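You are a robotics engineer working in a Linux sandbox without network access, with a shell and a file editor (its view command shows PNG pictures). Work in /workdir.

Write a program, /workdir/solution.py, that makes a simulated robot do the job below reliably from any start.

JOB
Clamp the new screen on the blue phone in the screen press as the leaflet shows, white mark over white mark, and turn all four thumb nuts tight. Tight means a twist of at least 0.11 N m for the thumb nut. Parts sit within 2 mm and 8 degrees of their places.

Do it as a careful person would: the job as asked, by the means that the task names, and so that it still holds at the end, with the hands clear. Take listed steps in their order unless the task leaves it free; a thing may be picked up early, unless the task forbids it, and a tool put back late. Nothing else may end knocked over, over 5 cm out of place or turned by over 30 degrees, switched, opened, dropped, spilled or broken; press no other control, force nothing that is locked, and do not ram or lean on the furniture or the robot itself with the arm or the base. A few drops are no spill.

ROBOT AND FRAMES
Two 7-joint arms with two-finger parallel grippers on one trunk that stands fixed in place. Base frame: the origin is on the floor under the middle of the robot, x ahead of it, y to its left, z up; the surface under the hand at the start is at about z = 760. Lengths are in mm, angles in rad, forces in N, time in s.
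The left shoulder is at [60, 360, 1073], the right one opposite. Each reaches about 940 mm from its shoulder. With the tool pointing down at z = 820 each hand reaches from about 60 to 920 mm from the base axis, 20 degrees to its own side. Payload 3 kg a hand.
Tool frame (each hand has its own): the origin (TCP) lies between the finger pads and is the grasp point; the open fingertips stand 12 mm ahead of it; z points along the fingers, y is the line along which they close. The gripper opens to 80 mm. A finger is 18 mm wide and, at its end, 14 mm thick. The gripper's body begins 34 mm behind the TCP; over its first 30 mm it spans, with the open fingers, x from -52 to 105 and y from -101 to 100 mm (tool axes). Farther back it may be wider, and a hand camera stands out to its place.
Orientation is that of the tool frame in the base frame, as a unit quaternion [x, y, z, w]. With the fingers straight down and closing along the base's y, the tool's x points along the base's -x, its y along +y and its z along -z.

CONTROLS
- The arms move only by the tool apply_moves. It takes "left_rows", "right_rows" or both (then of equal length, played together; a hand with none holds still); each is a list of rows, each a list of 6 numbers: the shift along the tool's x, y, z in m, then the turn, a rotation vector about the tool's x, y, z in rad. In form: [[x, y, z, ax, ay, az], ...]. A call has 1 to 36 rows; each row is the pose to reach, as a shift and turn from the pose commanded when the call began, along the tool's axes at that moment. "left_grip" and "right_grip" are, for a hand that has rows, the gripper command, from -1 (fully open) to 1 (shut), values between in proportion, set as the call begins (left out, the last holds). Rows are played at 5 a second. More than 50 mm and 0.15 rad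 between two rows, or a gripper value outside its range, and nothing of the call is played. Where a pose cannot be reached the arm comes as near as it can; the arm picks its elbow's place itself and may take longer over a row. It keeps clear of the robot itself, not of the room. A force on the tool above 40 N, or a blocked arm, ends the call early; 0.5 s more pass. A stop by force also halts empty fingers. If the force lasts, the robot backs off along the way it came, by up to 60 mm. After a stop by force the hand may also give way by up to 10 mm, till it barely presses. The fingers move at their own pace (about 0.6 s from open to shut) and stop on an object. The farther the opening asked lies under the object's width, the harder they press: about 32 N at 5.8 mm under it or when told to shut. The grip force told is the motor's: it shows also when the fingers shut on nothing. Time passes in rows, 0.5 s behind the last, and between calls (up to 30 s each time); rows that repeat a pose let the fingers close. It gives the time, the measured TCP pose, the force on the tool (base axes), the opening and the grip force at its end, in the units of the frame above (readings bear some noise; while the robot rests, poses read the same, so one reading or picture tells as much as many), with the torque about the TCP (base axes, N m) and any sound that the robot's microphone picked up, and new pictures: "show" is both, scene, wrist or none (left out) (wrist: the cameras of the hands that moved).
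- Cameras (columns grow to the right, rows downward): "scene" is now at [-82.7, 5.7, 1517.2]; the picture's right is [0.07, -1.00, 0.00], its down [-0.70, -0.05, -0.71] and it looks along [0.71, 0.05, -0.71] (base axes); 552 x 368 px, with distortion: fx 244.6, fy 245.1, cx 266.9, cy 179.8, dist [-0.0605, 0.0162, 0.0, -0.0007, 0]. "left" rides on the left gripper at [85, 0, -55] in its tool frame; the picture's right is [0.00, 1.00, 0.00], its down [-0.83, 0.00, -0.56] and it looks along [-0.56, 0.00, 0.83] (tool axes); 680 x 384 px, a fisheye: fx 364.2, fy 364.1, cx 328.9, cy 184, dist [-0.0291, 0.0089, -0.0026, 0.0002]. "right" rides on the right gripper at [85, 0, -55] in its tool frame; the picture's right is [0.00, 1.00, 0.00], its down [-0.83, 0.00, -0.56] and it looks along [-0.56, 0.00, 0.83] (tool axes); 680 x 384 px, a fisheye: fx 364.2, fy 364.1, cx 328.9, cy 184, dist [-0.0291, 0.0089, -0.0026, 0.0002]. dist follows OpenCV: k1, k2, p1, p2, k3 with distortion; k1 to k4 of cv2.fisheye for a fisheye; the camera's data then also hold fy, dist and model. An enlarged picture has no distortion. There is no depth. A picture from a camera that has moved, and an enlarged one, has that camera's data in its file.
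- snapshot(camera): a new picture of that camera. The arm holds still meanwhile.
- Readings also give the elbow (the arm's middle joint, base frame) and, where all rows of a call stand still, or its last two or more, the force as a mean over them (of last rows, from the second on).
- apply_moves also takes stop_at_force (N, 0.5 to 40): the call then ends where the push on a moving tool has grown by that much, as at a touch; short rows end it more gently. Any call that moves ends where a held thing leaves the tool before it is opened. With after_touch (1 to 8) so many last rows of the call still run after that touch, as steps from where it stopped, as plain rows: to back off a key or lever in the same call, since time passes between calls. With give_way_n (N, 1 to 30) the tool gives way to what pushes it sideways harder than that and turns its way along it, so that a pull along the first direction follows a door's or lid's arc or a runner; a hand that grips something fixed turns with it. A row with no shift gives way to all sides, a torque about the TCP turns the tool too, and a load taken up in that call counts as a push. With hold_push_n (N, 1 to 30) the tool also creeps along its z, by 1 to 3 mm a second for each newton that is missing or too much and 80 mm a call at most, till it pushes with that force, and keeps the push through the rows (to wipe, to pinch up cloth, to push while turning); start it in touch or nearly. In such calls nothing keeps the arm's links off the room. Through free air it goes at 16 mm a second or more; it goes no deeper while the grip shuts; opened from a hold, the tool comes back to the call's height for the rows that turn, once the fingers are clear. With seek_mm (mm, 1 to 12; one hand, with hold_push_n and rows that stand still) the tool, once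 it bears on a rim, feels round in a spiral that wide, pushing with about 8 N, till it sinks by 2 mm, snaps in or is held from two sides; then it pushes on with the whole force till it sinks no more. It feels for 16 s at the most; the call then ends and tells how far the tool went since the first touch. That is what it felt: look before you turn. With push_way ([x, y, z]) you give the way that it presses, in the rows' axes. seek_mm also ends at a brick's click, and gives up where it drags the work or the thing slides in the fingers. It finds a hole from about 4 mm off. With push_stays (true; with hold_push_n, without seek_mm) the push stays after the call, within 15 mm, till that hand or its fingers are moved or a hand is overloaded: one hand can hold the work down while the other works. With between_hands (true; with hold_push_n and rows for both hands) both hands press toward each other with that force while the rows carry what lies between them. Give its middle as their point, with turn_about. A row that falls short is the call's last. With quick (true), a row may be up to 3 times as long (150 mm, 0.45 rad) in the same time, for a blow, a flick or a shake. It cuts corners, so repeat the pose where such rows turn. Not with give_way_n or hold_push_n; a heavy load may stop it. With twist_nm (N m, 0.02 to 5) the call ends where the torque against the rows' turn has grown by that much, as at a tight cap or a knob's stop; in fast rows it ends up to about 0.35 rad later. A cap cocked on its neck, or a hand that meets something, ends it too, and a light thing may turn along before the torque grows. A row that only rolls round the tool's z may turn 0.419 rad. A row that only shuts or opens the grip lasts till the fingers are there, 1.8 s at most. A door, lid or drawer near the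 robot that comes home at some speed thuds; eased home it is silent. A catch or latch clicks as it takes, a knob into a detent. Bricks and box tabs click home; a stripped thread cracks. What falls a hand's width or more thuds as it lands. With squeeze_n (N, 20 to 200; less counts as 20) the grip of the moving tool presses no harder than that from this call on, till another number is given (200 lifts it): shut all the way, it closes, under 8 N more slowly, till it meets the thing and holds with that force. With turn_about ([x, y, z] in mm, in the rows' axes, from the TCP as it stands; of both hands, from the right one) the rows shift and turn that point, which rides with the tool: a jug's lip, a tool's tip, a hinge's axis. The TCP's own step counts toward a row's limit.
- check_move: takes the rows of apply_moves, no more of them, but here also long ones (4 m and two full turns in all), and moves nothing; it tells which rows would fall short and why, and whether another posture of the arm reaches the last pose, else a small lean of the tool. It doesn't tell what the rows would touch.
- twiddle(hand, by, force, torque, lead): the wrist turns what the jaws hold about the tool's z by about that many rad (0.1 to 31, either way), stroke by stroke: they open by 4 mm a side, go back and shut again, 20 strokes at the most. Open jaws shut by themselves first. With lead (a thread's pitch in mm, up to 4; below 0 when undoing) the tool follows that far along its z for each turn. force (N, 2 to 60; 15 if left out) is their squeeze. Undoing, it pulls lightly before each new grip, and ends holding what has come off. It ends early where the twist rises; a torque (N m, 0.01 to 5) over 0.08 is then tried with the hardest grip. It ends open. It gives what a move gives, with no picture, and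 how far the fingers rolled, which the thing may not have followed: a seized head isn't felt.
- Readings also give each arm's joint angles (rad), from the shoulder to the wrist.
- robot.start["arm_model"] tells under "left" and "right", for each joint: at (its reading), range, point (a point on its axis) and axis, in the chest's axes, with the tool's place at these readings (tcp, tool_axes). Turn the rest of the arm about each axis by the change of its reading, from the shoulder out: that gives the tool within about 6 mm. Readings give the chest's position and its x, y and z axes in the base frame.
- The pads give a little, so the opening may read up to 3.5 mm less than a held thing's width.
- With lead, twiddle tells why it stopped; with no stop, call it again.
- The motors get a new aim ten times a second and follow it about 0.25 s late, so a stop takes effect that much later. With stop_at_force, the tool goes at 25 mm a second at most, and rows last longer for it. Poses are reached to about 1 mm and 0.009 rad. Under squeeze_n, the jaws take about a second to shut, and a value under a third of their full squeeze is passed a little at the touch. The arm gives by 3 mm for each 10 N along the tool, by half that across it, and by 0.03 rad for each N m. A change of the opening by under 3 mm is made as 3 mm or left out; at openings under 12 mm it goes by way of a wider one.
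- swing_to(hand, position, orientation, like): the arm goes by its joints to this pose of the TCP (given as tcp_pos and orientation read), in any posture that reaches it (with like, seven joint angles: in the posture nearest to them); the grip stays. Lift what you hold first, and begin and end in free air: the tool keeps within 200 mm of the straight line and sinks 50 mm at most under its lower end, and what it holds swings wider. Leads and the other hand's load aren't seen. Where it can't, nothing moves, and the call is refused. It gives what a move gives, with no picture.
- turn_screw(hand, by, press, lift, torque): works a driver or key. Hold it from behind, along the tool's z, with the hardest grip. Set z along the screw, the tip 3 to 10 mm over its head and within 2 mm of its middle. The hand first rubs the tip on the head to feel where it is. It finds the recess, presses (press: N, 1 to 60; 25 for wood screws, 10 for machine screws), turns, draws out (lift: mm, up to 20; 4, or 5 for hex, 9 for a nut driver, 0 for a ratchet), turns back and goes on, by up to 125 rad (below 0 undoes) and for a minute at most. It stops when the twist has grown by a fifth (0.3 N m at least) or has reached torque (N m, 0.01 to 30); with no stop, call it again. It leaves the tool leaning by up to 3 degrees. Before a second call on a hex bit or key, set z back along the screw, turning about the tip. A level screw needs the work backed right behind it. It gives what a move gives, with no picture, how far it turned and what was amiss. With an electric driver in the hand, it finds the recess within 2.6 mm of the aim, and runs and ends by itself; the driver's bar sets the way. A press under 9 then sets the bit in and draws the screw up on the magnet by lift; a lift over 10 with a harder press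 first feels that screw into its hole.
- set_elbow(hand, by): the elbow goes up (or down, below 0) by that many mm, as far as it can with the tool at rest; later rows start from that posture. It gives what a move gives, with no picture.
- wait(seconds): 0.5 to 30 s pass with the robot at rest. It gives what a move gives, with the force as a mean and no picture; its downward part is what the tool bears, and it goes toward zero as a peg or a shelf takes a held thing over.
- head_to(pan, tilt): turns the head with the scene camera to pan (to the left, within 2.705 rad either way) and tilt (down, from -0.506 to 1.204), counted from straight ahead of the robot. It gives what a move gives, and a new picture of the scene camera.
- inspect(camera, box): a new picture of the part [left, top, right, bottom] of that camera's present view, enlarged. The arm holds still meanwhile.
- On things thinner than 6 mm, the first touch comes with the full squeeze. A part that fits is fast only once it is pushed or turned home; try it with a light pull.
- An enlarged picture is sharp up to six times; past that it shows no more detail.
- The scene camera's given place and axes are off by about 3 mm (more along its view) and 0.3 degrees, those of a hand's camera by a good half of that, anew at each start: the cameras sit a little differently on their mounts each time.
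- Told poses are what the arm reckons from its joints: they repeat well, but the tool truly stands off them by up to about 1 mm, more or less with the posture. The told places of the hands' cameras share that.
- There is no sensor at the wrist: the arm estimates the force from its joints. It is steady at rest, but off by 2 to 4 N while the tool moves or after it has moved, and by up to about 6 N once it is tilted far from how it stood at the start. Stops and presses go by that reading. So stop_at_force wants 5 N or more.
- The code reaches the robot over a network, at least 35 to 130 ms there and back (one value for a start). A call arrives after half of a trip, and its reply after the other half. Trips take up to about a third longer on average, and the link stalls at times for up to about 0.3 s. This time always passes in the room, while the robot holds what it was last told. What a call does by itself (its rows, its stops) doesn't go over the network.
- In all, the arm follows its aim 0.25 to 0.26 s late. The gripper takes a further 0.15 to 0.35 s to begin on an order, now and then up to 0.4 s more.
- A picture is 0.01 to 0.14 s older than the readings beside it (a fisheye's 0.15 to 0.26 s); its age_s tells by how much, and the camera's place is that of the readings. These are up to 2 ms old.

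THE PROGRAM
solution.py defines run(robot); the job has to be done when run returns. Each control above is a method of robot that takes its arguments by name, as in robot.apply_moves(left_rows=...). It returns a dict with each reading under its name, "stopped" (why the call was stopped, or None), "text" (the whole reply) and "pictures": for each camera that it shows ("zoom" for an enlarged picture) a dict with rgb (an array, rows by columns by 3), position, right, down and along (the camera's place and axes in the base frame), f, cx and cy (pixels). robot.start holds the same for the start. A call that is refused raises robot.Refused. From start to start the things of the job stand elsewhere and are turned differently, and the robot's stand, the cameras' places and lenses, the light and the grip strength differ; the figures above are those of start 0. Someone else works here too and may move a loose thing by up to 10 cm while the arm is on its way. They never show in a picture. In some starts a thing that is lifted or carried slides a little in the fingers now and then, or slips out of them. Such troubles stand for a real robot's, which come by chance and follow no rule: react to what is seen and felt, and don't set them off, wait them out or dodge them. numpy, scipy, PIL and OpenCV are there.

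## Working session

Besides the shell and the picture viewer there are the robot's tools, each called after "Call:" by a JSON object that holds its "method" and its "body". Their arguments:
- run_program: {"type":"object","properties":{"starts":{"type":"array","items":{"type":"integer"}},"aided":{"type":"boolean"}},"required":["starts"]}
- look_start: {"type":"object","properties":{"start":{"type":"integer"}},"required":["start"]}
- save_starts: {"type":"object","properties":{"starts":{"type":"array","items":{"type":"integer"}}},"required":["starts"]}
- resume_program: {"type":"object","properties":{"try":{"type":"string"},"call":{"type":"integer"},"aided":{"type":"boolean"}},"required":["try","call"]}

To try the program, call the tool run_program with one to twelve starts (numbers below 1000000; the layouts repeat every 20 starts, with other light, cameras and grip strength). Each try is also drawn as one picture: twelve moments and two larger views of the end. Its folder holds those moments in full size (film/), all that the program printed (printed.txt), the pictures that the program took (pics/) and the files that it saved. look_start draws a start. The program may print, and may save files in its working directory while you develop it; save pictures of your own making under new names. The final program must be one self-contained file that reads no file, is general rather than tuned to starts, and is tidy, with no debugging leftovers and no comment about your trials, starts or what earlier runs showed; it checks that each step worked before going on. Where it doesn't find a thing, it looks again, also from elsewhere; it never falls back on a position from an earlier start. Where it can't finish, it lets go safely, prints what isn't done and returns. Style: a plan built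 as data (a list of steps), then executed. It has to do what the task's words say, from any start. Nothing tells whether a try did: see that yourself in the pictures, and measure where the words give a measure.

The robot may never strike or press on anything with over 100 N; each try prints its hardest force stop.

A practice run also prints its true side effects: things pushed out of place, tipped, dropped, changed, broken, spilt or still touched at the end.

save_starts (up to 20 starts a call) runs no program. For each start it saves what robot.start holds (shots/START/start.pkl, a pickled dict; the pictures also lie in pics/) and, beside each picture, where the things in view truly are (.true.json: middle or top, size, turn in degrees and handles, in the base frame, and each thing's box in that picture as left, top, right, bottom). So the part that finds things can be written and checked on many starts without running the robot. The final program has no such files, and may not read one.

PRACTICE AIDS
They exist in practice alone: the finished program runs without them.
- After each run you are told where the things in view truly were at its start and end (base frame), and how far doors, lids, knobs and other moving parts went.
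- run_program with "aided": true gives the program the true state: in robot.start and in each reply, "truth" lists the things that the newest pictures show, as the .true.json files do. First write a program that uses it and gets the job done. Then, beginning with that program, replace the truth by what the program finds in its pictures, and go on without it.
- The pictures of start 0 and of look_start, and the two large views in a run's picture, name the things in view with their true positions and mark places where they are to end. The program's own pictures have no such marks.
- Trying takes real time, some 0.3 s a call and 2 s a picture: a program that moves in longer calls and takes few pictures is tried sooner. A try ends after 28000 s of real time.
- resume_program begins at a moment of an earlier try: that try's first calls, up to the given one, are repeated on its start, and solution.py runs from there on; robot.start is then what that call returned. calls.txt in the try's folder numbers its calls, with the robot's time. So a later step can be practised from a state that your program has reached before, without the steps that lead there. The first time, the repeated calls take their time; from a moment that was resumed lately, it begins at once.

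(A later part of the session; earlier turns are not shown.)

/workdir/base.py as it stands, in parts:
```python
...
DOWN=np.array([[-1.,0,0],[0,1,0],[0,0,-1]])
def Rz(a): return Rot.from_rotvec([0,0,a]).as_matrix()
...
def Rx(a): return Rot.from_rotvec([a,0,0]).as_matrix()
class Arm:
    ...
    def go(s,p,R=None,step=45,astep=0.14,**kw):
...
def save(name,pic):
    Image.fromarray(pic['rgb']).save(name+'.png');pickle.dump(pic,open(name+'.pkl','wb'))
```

Call:
{"method": "run_program", "body": {"starts": [2], "aided": true}}

```text
start 2: the program ran to its end; ended at 9 s after 11 calls; force stops 0; side effects: none; picture: runs/003_start2/film.png
truly, at the start (base frame, mm): bed pad middle [591.0, 185.0, 775.0], turned -90.0 degrees; screenless phone middle [505.0, 185.0, 771.0], turned -90.0 degrees; new screen middle [419.0, 185.0, 775.0], turned -90.0 degrees; cushion pad middle [591.0, -205.0, 775.0], turned -90.0 degrees; press plate middle [505.0, -205.0, 770.0], turned -90.0 degrees; clamp bar middle [525.0, 292.0, 771.0], turned -90.0 degrees; clamp bar middle [584.0, -331.0, 771.0], turned 57.0 degrees; thick washer middle [363.0, -53.0, 766.0], turned 112.0 degrees; thick washer middle [366.0, 15.0, 767.0], turned -109.0 degrees; thick washer middle [440.0, 302.0, 769.0], turned 166.0 degrees; thick washer middle [441.0, -128.0, 769.0], turned 171.0 degrees; thumb nut middle [410.0, -86.0, 773.0], turned 1.0 degrees; thumb nut middle [462.0, -41.0, 773.0], turned 113.0 degrees; thumb nut middle [378.0, -173.0, 773.0], turned 147.0 degrees; thumb nut middle [500.0, -305.0, 773.0], turned 2.0 degrees; suction cup middle [750.0, 290.0, 781.0], turned 90.0 degrees
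truly, at the end (base frame, mm): bed pad middle [591.0, 185.0, 775.0], turned -90.0 degrees; screenless phone middle [505.0, 185.0, 771.0], turned -90.0 degrees; new screen middle [419.0, 185.0, 775.0], turned -90.0 degrees; cushion pad middle [591.0, -205.0, 775.0], turned -90.0 degrees; press plate middle [505.0, -205.0, 770.0], turned -90.0 degrees; clamp bar middle [525.0, 292.0, 771.0], turned -90.0 degrees; clamp bar middle [584.0, -331.0, 771.0], turned 57.0 degrees; thick washer middle [363.0, -53.0, 766.0], turned 112.0 degrees; thick washer middle [366.0, 15.0, 767.0], turned -109.0 degrees; thick washer middle [440.0, 302.0, 769.0], turned 166.0 degrees; thick washer middle [441.0, -128.0, 769.0], turned 171.0 degrees; thumb nut middle [410.0, -86.0, 773.0], turned 1.0 degrees; thumb nut middle [462.0, -41.0, 773.0], turned 113.0 degrees; thumb nut middle [378.0, -173.0, 773.0], turned 147.0 degrees; thumb nut middle [500.0, -305.0, 773.0], turned 2.0 degrees; job board middle [505.0, -10.0, 766.0], turned -90.0 degrees
584.0, -331.0, 771.0], 'size': [18.0, 108.0, 10.0], 'yaw': 57.0, 'tilt': 0, 'foot_top_z': [766.0, 776.0]}, {'name': 'thick washer', 'centre': [363.0, -53.0, 766.0], 'size': [18.0, 18.0, 6.0], 'yaw': 112.0, 'tilt': 24, 'foot_top_z': [759.0, 774.0]}, {'name': 'thick washer', 'centre': [366.0, 15.0, 767.0], 'size': [18.0, 18.0, 6.0], 'yaw': -109.0, 'tilt': 32, 'foot_top_z': [758.0, 776.0]}, {'name': 'thick washer', 'centre': [440.0, 302.0, 769.0], 'size': [18.0, 18.0, 6.0], 'yaw': 166.0, 'tilt': 0, 'foot_top_z': [766.0, 772.0]}, {'name': 'thick washer', 'centre': [441.0, -128.0, 769.0], 'size': [18.0, 18.0, 6.0], 'yaw': 171.0, 'tilt': 0, 'foot_top_z': [766.0, 772.0]}, {'name': 'thumb nut', 'centre': [410.0, -86.0, 773.0], 'size': [26.0, 26.0, 14.0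], 'yaw': 1.0, 'tilt': 0, 'foot_top_z': [766.0, 780.0]}, {'name': 'thumb nut', 'centre': [462.0, -41.0, 773.0], 'size': [26.0, 26.0, 14.0], 'yaw': 113.0, 'tilt': 0, 'foot_top_z': [766.0, 780.0]}, {'name': 'thumb nut', 'centre': [378.0, -173.0, 773.0], 'size': [26.0, 26.0, 14.0], 'yaw': 147.0, 'tilt': 0, 'foot_top_z': [766.0, 780.0]}, {'name': 'thumb nut', 'centre': [500.0, -305.0, 773.0], 'size': [26.0, 26.0, 14.0], 'yaw': 2.0, 'tilt': 0, 'foot_top_z': [766.0, 780.0]}, {'name': 'suction cup', 'centre': [750.0, 290.0, 781.0], 'size': [38.0, 38.0, 42.0], 'yaw': 90.0, 'tilt': 0, 'foot_top_z': [760.0, 802.0]}]
3.48 times; it has an f, cx and cy of its own
{'position': array([ -89.6,    2.9, 1506.6]), 'right': array([ 0.0388, -0.9992,  0.    ]), 'down': array([-0.7948, -0.0309, -0.6061]), 'along': array([ 0.6057,  0.0235, -0.7954]), 'f': 924.7, 'cx': 246.7, 'cy': 441.0, 'age_s': 0.032, 'rgb': (372, 552, 3)}
clock: 3.7
left_tcp_pos: [559.8, 30.1, 959.9]
left_orientation: [-0.003, 0.954, 0.001, 0.299]
left_wrist_force: [0.1, 1.9, 0.3]
left_moment: [-0.18, 0.28, -0.22]
left_gripper_width: 80.1
left_grasp_force: 0.0
left_joint angles: [0.408, 0.188, 0.166, 2.25, -1.121, 0.382, 1.566]
left_elbow: [182.0, 292.2, 1368.1]
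right_tcp_pos: [499.6, -349.9, 1080.0]
right_orientation: [-0.001, 1.0, 0.0, 0.001]
right_wrist_force: [-0.3, 2.3, 0.2]
right_moment: [0.07, 0.13, 0.0]
right_gripper_width: 80.1
right_grasp_force: 0.1
right_joint angles: [0.038, -0.332, -0.016, 2.402, -0.005, 1.07, 0.026]
right_elbow: [35.0, -361.9, 1398.8]
left joints allow a turn about the tool's z of: [5.236, -0.524]
chest position: [-0.2, 0.2, 1073.2]
chest axes: [[1.0, 0.0, 0.0001], [0.0, 1.0, -0.0002], [-0.0001, 0.0002, 1.0]]
head pan, tilt: [0.038, 0.92]
```

```bash
cd /workdir/runs/003_start2; ls . pics; cat calls.txt
```

```text
.:
calls.txt
film
film.png
pics
printed.txt
solution.py

pics:
000_left.json
000_left.png
000_right.json
000_right.png
000_scene.json
000_scene.png
001_zoom.json
001_zoom.png
003_left.json
003_left.png
004_zoom.json
004_zoom.png
005_zoom.json
005_zoom.png
006_left.json
006_left.png
008_zoom.json
008_zoom.png
009_left.json
009_left.png
010_zoom.json
010_zoom.png
011_left.json
011_left.png
012_zoom.json
012_zoom.png
1 0.1 s inspect
2 1.7 s apply_moves
3 3.7 s apply_moves
4 3.9 s inspect
5 4.0 s inspect
6 5.0 s apply_moves
7 5.2 s inspect
8 6.8 s apply_moves
9 6.9 s inspect
10 8.6 s apply_moves
11 8.7 s inspect
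```

View /workdir/runs/003_start2/film.png

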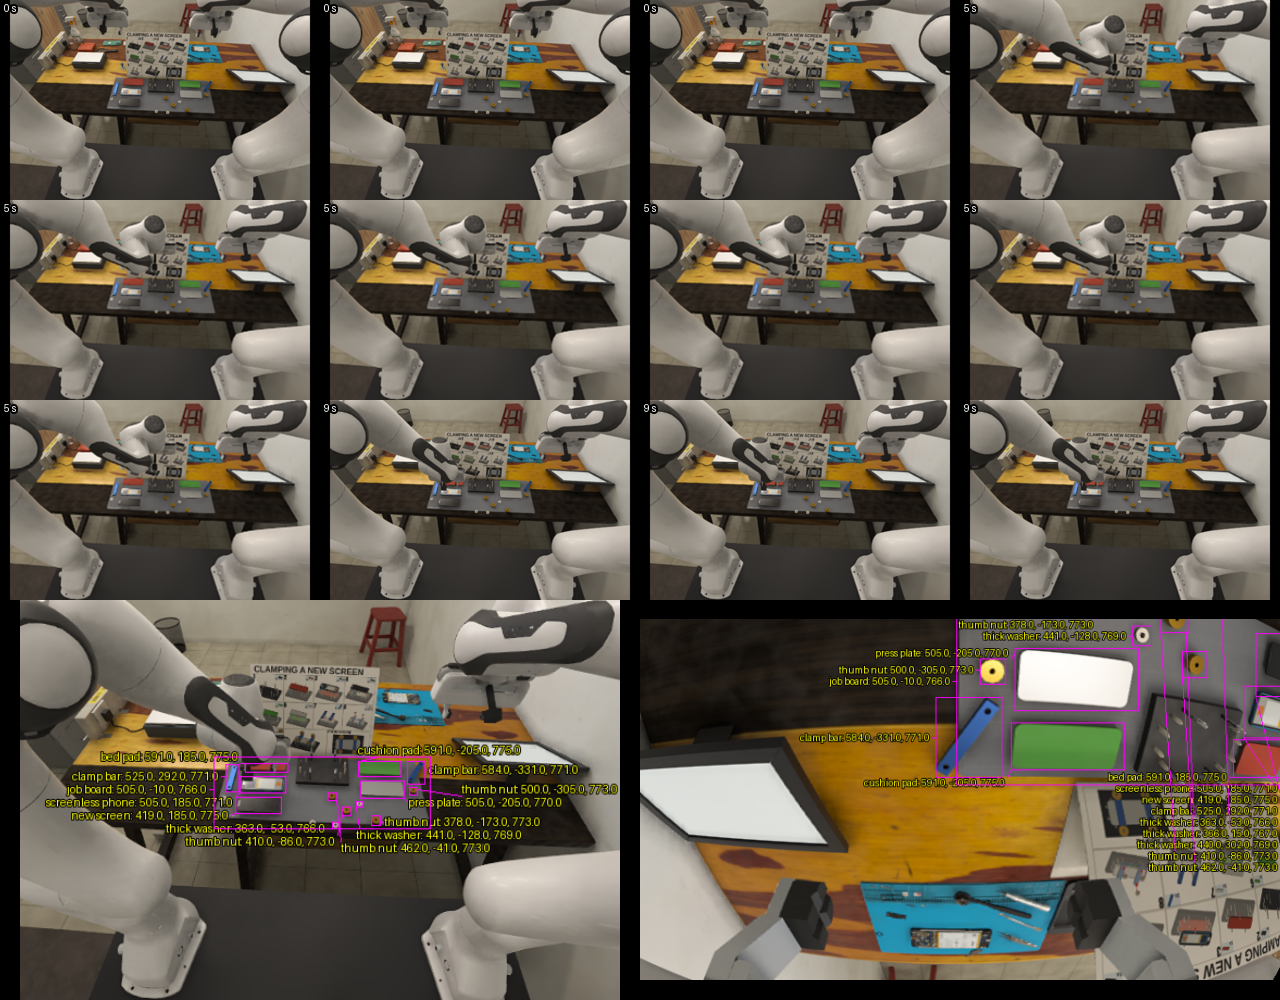

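```bash
cd /workdir; cat > mont.py <<'E'
import sys
from PIL import Image, ImageDraw
def mont(files,out,cols=2,scale=1.0,rot=False):
    ims=[Image.open(f).convert('RGB') for f in files]
    if rot: ims=[m.rotate(180) for m in ims]
    ims=[m.resize((int(m.width*scale),int(m.height*scale)),Image.LANCZOS) for m in ims]
    w=max(m.width for m in ims);h=max(m.height for m in ims)
    W=Image.new('RGB',(w*cols,h*((len(ims)+cols-1)//cols)))
    for i,m in enumerate(ims):
        W.paste(m,(w*(i%cols),h*(i//cols)));ImageDraw.Draw(W).text((w*(i%cols)+3,h*(i//cols)+3),'/'.join(files[i].split('/')[-3:]),fill=(255,255,0))
    W.save(out)
if __name__=='__main__':
    a=sys.argv[1:];mont(a[4:],a[0],int(a[1]),float(a[2]),a[3]=='1')
E
R=runs/003_start2/pics; python3 mont.py pics/a.png 2 1.4 1 $R/003_left.png $R/004_zoom.png $R/005_zoom.png $R/008_zoom.png; python3 mont.py pics/b.png 2 1.4 0 $R/009_left.png $R/010_zoom.png $R/011_left.png $R/012_zoom.png;  python3 mont.py pics/c.png 1 2 0 $R/001_zoom.png; cat $R/012_zoom.json
```

```text
{"position": [395.1, 185.6, 934.1], "right": [0.0003, 1.0, -0.0019], "down": [0.8257, 0.0009, 0.5642], "along": [0.5642, -0.0017, -0.8257], "f": 694.7, "cx": 336.9, "cy": 480.6, "age_s": 0.232}
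```

View /workdir/pics/a.png

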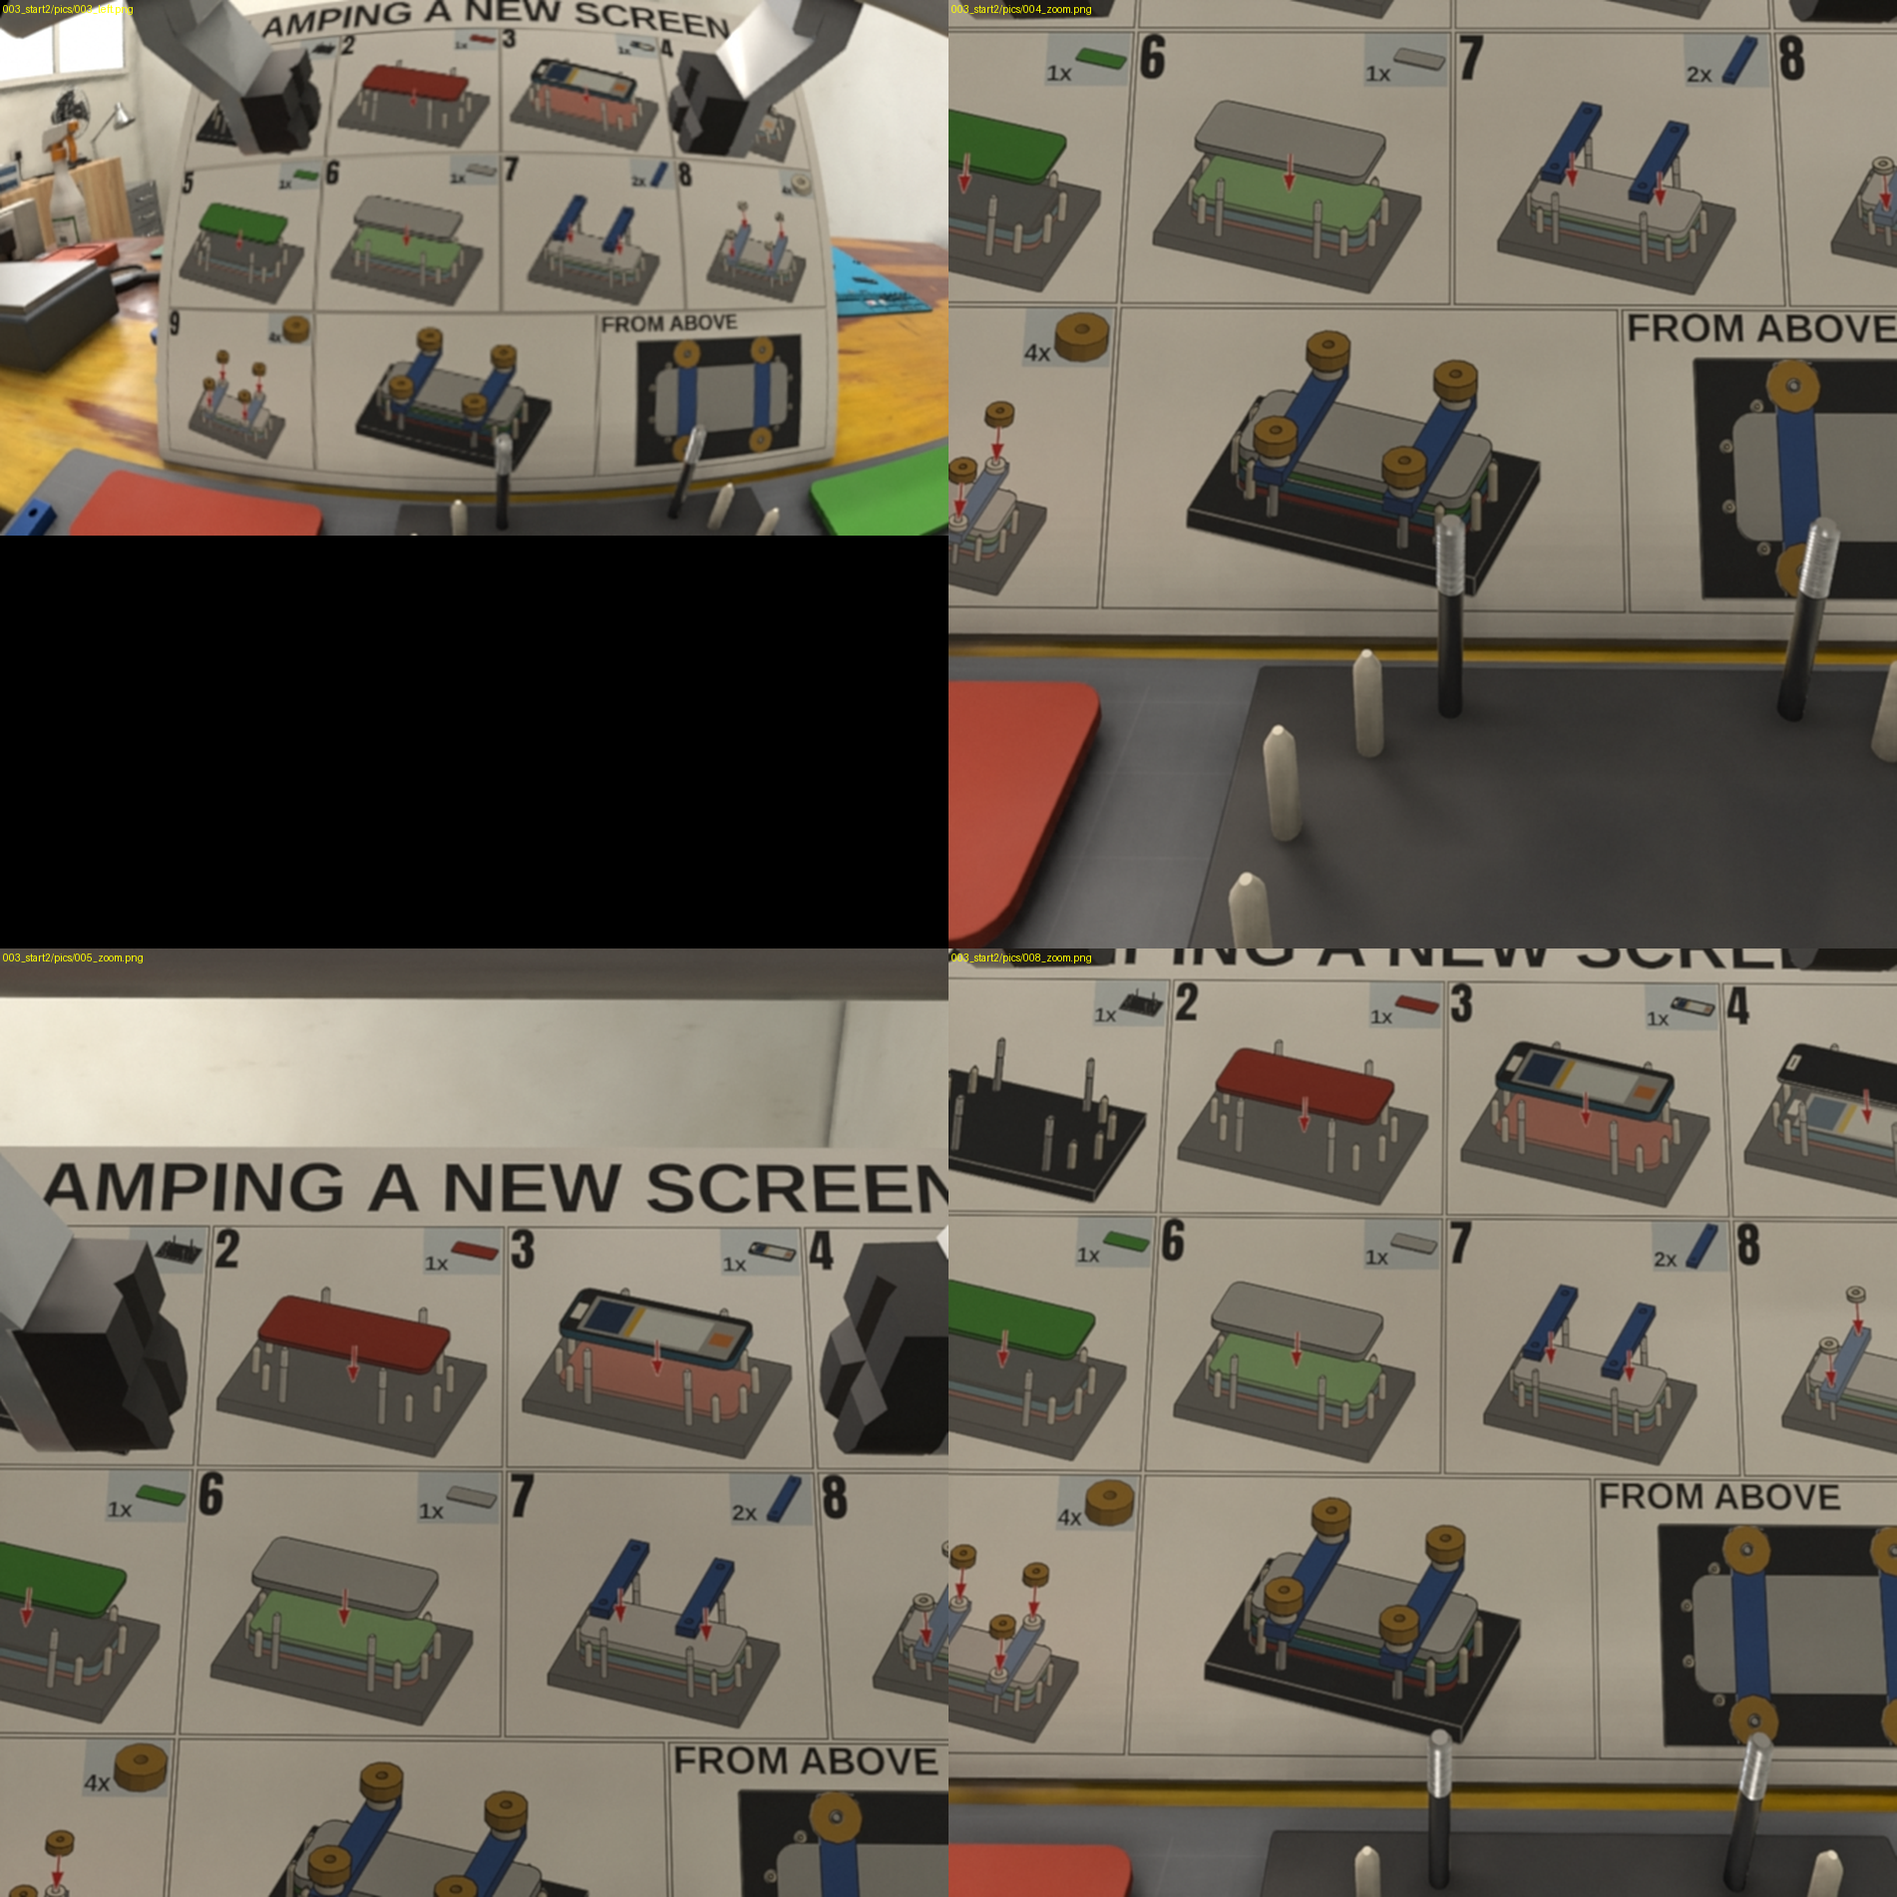

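View /workdir/pics/b.png

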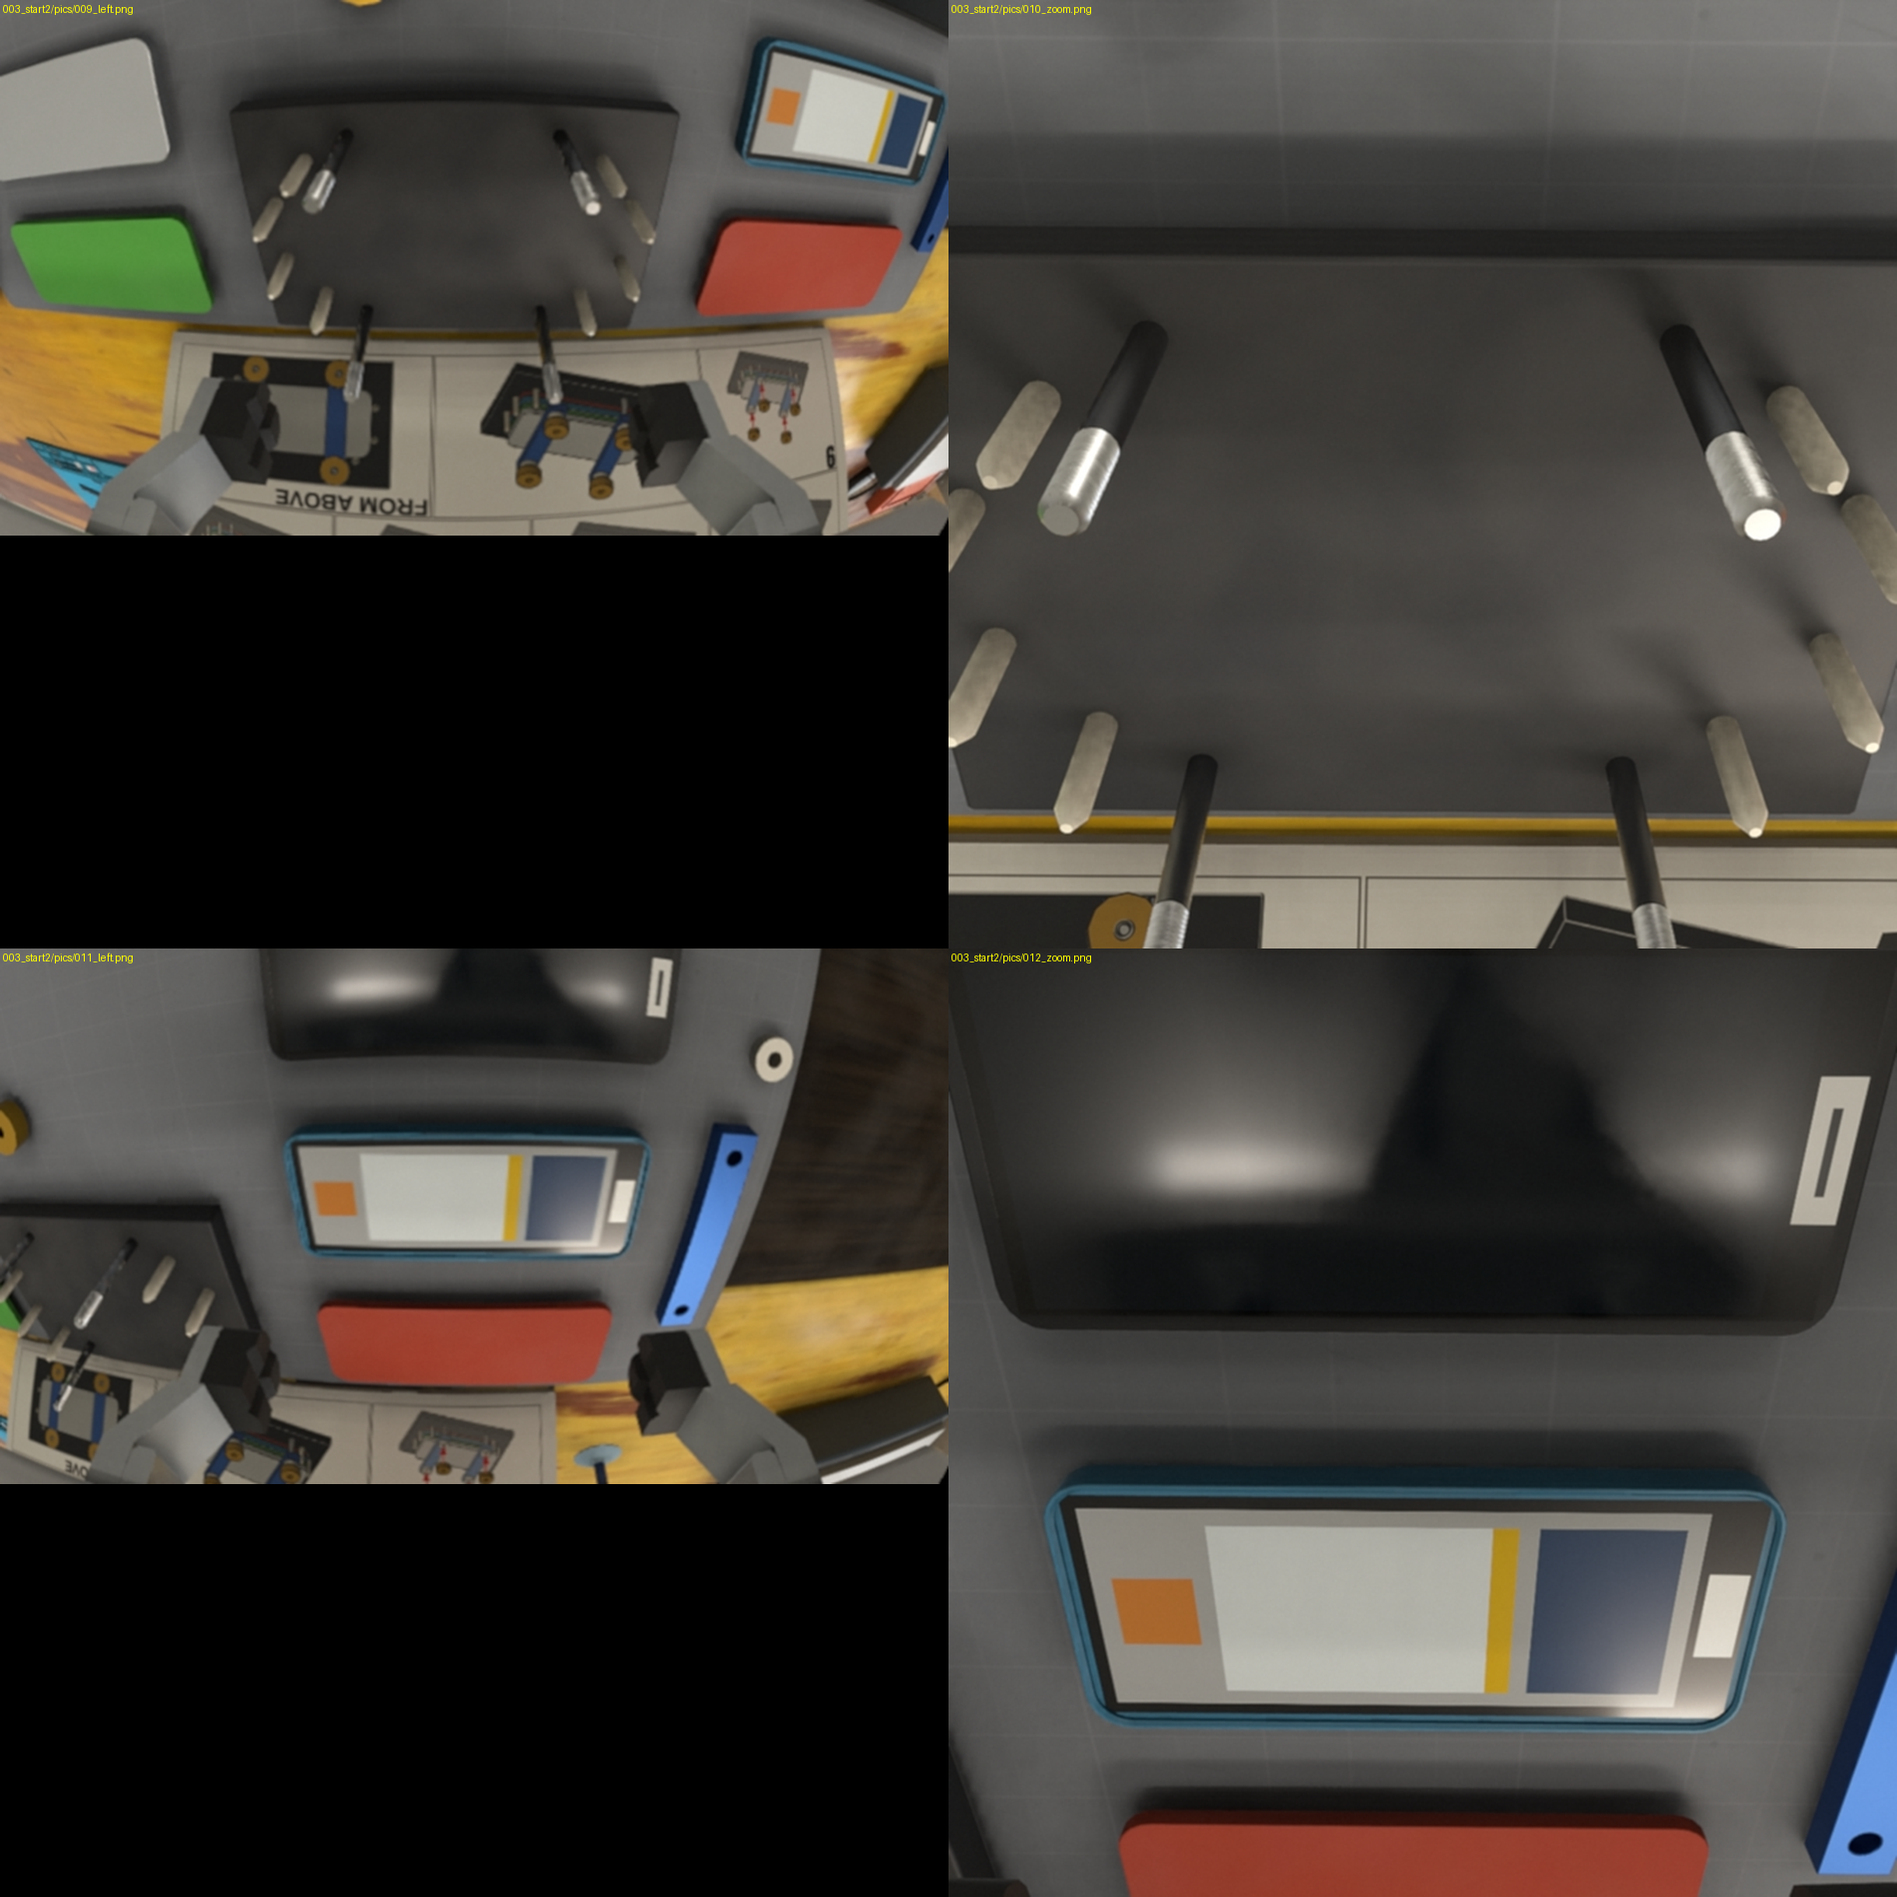

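View /workdir/pics/c.png

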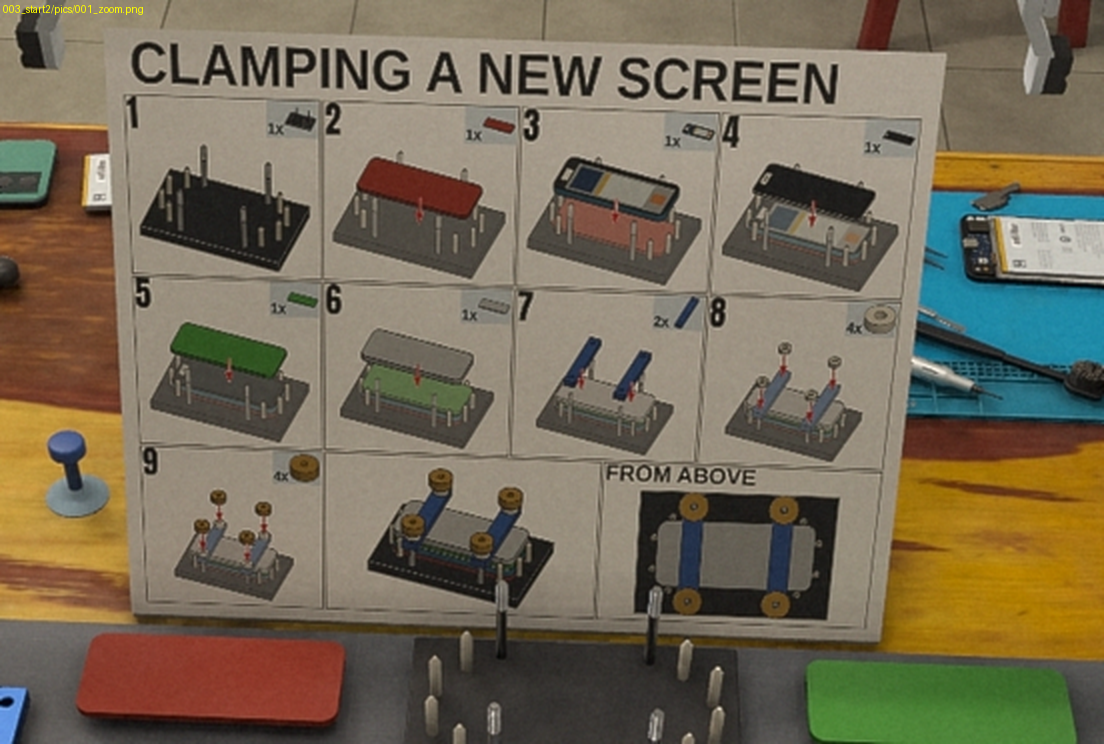

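```bash
cd /workdir; cat base.py > solution.py; cat >> solution.py <<'E'
def run(robot):
    L=Arm(robot,'left');Rr=Arm(robot,'right')
    L.go([430,200,1000]);
    Rr.go([430,-230,1000],Rx(np.radians(56))@Rz(np.pi/2)@DOWN)
    o=Rr.go([430,-150,985],show='wrist');print(o['text'])
    o=L.go([430,120,1000]);print(o['text'])
    k=0
    for yaw,g in [(0,-1),(-90,-1),(-90,0.5),(-180,-1),(-45,-1)]:
        o=L.go([430,120,1000],Rz(np.radians(yaw))@DOWN,grip=g);robot.wait(seconds=1)
        o=robot.inspect(camera='right',box=[170,30,490,330]);save(f'h{k}',o['pictures']['zoom']);print(k,o.get('left_tcp_pos'),o.get('left_orientation'),o.get('left_gripper_width'),o.keys())
        o=robot.inspect(camera='right',box=[260,90,400,230]);save(f'f{k}',o['pictures']['zoom'])
        k+=1
    o=L.go([430,300,1050],DOWN,grip=1);robot.wait(seconds=1)
    o=robot.snapshot(camera='left')
    o=robot.inspect(camera='left',box=[260,230,400,384])
    o=Rr.go([500,-400,1000])
    o=Rr.go([690,-400,880],show='wrist');save('side',o['pictures']['right']);print(o['text'])
    o=robot.inspect(camera='right',box=[150,0,510,384]);save('sidez',o['pictures']['zoom'])
E
```

```text
(no output)
```

Call:
{"method": "run_program", "body": {"starts": [2]}}

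```text
start 2: the program ran to its end; ended at 41 s after 31 calls; force stops 0; side effects: none; picture: runs/004_start2/film.png
truly, at the start (base frame, mm): bed pad middle [591.0, 185.0, 775.0], turned -90.0 degrees; screenless phone middle [505.0, 185.0, 771.0], turned -90.0 degrees; new screen middle [419.0, 185.0, 775.0], turned -90.0 degrees; cushion pad middle [591.0, -205.0, 775.0], turned -90.0 degrees; press plate middle [505.0, -205.0, 770.0], turned -90.0 degrees; clamp bar middle [525.0, 292.0, 771.0], turned -90.0 degrees; clamp bar middle [584.0, -331.0, 771.0], turned 57.0 degrees; thick washer middle [363.0, -53.0, 766.0], turned 112.0 degrees; thick washer middle [366.0, 15.0, 767.0], turned -109.0 degrees; thick washer middle [440.0, 302.0, 769.0], turned 166.0 degrees; thick washer middle [441.0, -128.0, 769.0], turned 171.0 degrees; thumb nut middle [410.0, -86.0, 773.0], turned 1.0 degrees; thumb nut middle [462.0, -41.0, 773.0], turned 113.0 degrees; thumb nut middle [378.0, -173.0, 773.0], turned 147.0 degrees; thumb nut middle [500.0, -305.0, 773.0], turned 2.0 degrees; suction cup middle [750.0, 290.0, 781.0], turned 90.0 degrees
truly, at the end (base frame, mm): bed pad middle [591.0, 185.0, 775.0], turned -90.0 degrees; screenless phone middle [505.0, 185.0, 771.0], turned -90.0 degrees; new screen middle [419.0, 185.0, 775.0], turned -90.0 degrees; cushion pad middle [591.0, -205.0, 775.0], turned -90.0 degrees; press plate middle [505.0, -205.0, 770.0], turned -90.0 degrees; clamp bar middle [525.0, 292.0, 771.0], turned -90.0 degrees; clamp bar middle [584.0, -331.0, 771.0], turned 57.0 degrees; thick washer middle [363.0, -53.0, 766.0], turned 112.0 degrees; thick washer middle [366.0, 15.0, 767.0], turned -109.0 degrees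; thick washer middle [440.0, 302.0, 769.0], turned 166.0 degrees; thick washer middle [441.0, -128.0, 769.0], turned 171.0 degrees; thumb nut middle [410.0, -86.0, 773.0], turned 1.0 degrees; thumb nut middle [462.0, -41.0, 773.0], turned 113.0 degrees; thumb nut middle [378.0, -173.0, 773.0], turned 147.0 degrees; thumb nut middle [500.0, -305.0, 773.0], turned 2.0 degrees; sim card middle [880.0, -405.0, 762.0], turned 92.0 degrees
truly, parts that move: picture frame strut turns from -88 (shut) to 0 (open) degrees: 0 at the start, 0 to 0 on the way, 0 at the end
t_joint angles: [0.478, -0.232, -0.241, 2.697, 1.3, 0.932, -2.311]
right_elbow: [73.9, -374.9, 1399.1]
right joints allow a turn about the tool's z of: [4.363, -1.222]
chest position: [-0.0, -0.3, 1073.2]
chest axes: [[1.0, 0.0, 0.0], [0.0, 1.0, 0.0003], [0.0, -0.0003, 1.0]]
head pan, tilt: [0.038, 0.92]
clock: 7.1
left_tcp_pos: [430.3, 119.5, 1000.0]
left_orientation: [-0.001, 1.0, 0.002, 0.0]
left_wrist_force: [-1.2, -0.1, -0.3]
left_moment: [0.0, -0.24, -0.35]
left_gripper_width: 80.1
left_grasp_force: 0.0
left_joint angles: [0.271, -0.23, 0.305, 2.513, 0.087, 0.852, 0.513]
left_elbow: [58.1, 335.1, 1399.0]
right_tcp_pos: [429.9, -149.7, 985.2]
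right_orientation: [-0.623, 0.625, 0.333, 0.334]
right_wrist_force: [0.2, 2.2, 1.3]
right_moment: [-0.35, 0.14, 0.2]
right_gripper_width: 80.1
right_grasp_force: 0.1
right_joint angles: [0.478, -0.232, -0.241, 2.698, 1.302, 0.932, -2.313]
right_elbow: [73.9, -374.9, 1399.1]
left joints allow a turn about the tool's z of: [4.189, -1.571]
chest position: [-0.1, 0.2, 1073.2]
chest axes: [[1.0, 0.0, 0.0], [0.0, 1.0, -0.0002], [0.0, 0.0002, 1.0]]
head pan, tilt: [0.038, 0.92]
0 None None None dict_keys(['stopped', 'text', '1.83 times; it has an f, cx and cy of its own', 'pictures'])
1 None None None dict_keys(['stopped', 'text', '1.83 times; it has an f, cx and cy of its own', 'pictures'])
2 None None None dict_keys(['stopped', 'text', '1.83 times; it has an f, cx and cy of its own', 'pictures'])
3 None None None dict_keys(['stopped', 'text', '1.83 times; it has an f, cx and cy of its own', 'pictures'])
4 None None None dict_keys(['stopped', 'text', '1.83 times; it has an f, cx and cy of its own', 'pictures'])
clock: 40.4
left_tcp_pos: [429.8, 299.8, 1050.1]
left_orientation: [-0.001, 1.0, 0.0, 0.001]
left_wrist_force: [0.9, 0.4, 0.5]
left_moment: [0.02, 0.15, -0.33]
left_gripper_width: 0.0
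left_grasp_force: 25.0
left_joint angles: [0.08, -0.517, 0.079, 2.639, 0.045, 1.014, 0.126]
left_elbow: [-25.0, 360.1, 1388.0]
right_tcp_pos: [689.9, -400.2, 881.0]
right_orientation: [-0.623, 0.625, 0.333, 0.334]
right_wrist_force: [-1.8, 1.0, 1.3]
right_moment: [-0.18, 0.08, -0.13]
right_gripper_width: 80.1
right_grasp_force: 0.0
right_joint angles: [0.045, 0.752, -0.438, 1.641, 1.185, 1.525, -2.457]
right_elbow: [332.0, -383.1, 1253.2]
right joints allow a turn about the tool's z of: [4.538, -1.222]
chest position: [-0.0, -0.0, 1073.2]
chest axes: [[1.0, 0.0, 0.0], [0.0, 1.0, 0.0], [0.0, 0.0, 1.0]]
head pan, tilt: [0.038, 0.92]
```

```bash
cd /workdir; R=runs/004_start2; ls $R $R/pics; python3 mont.py pics/a.png 3 1 1 $R/h0.png $R/h1.png $R/h2.png $R/h3.png $R/h4.png $R/sidez.png $R/f0.png $R/f1.png $R/f2.png
```

```text
runs/004_start2:
calls.txt
f0.pkl
f0.png
f1.pkl
f1.png
f2.pkl
f2.png
f3.pkl
f3.png
f4.pkl
f4.png
film
film.png
h0.pkl
h0.png
h1.pkl
h1.png
h2.pkl
h2.png
h3.pkl
h3.png
h4.pkl
h4.png
pics
printed.txt
side.pkl
side.png
sidez.pkl
sidez.png
solution.py

runs/004_start2/pics:
000_left.json
000_left.png
000_right.json
000_right.png
000_scene.json
000_scene.png
004_right.json
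004_right.png
008_zoom.json
008_zoom.png
009_zoom.json
009_zoom.png
013_zoom.json
013_zoom.png
014_zoom.json
014_zoom.png
018_zoom.json
018_zoom.png
019_zoom.json
019_zoom.png
023_zoom.json
023_zoom.png
024_zoom.json
024_zoom.png
028_zoom.json
028_zoom.png
029_zoom.json
029_zoom.png
032_left.json
032_left.png
033_zoom.json
033_zoom.png
036_right.json
036_right.png
037_zoom.json
037_zoom.png
```

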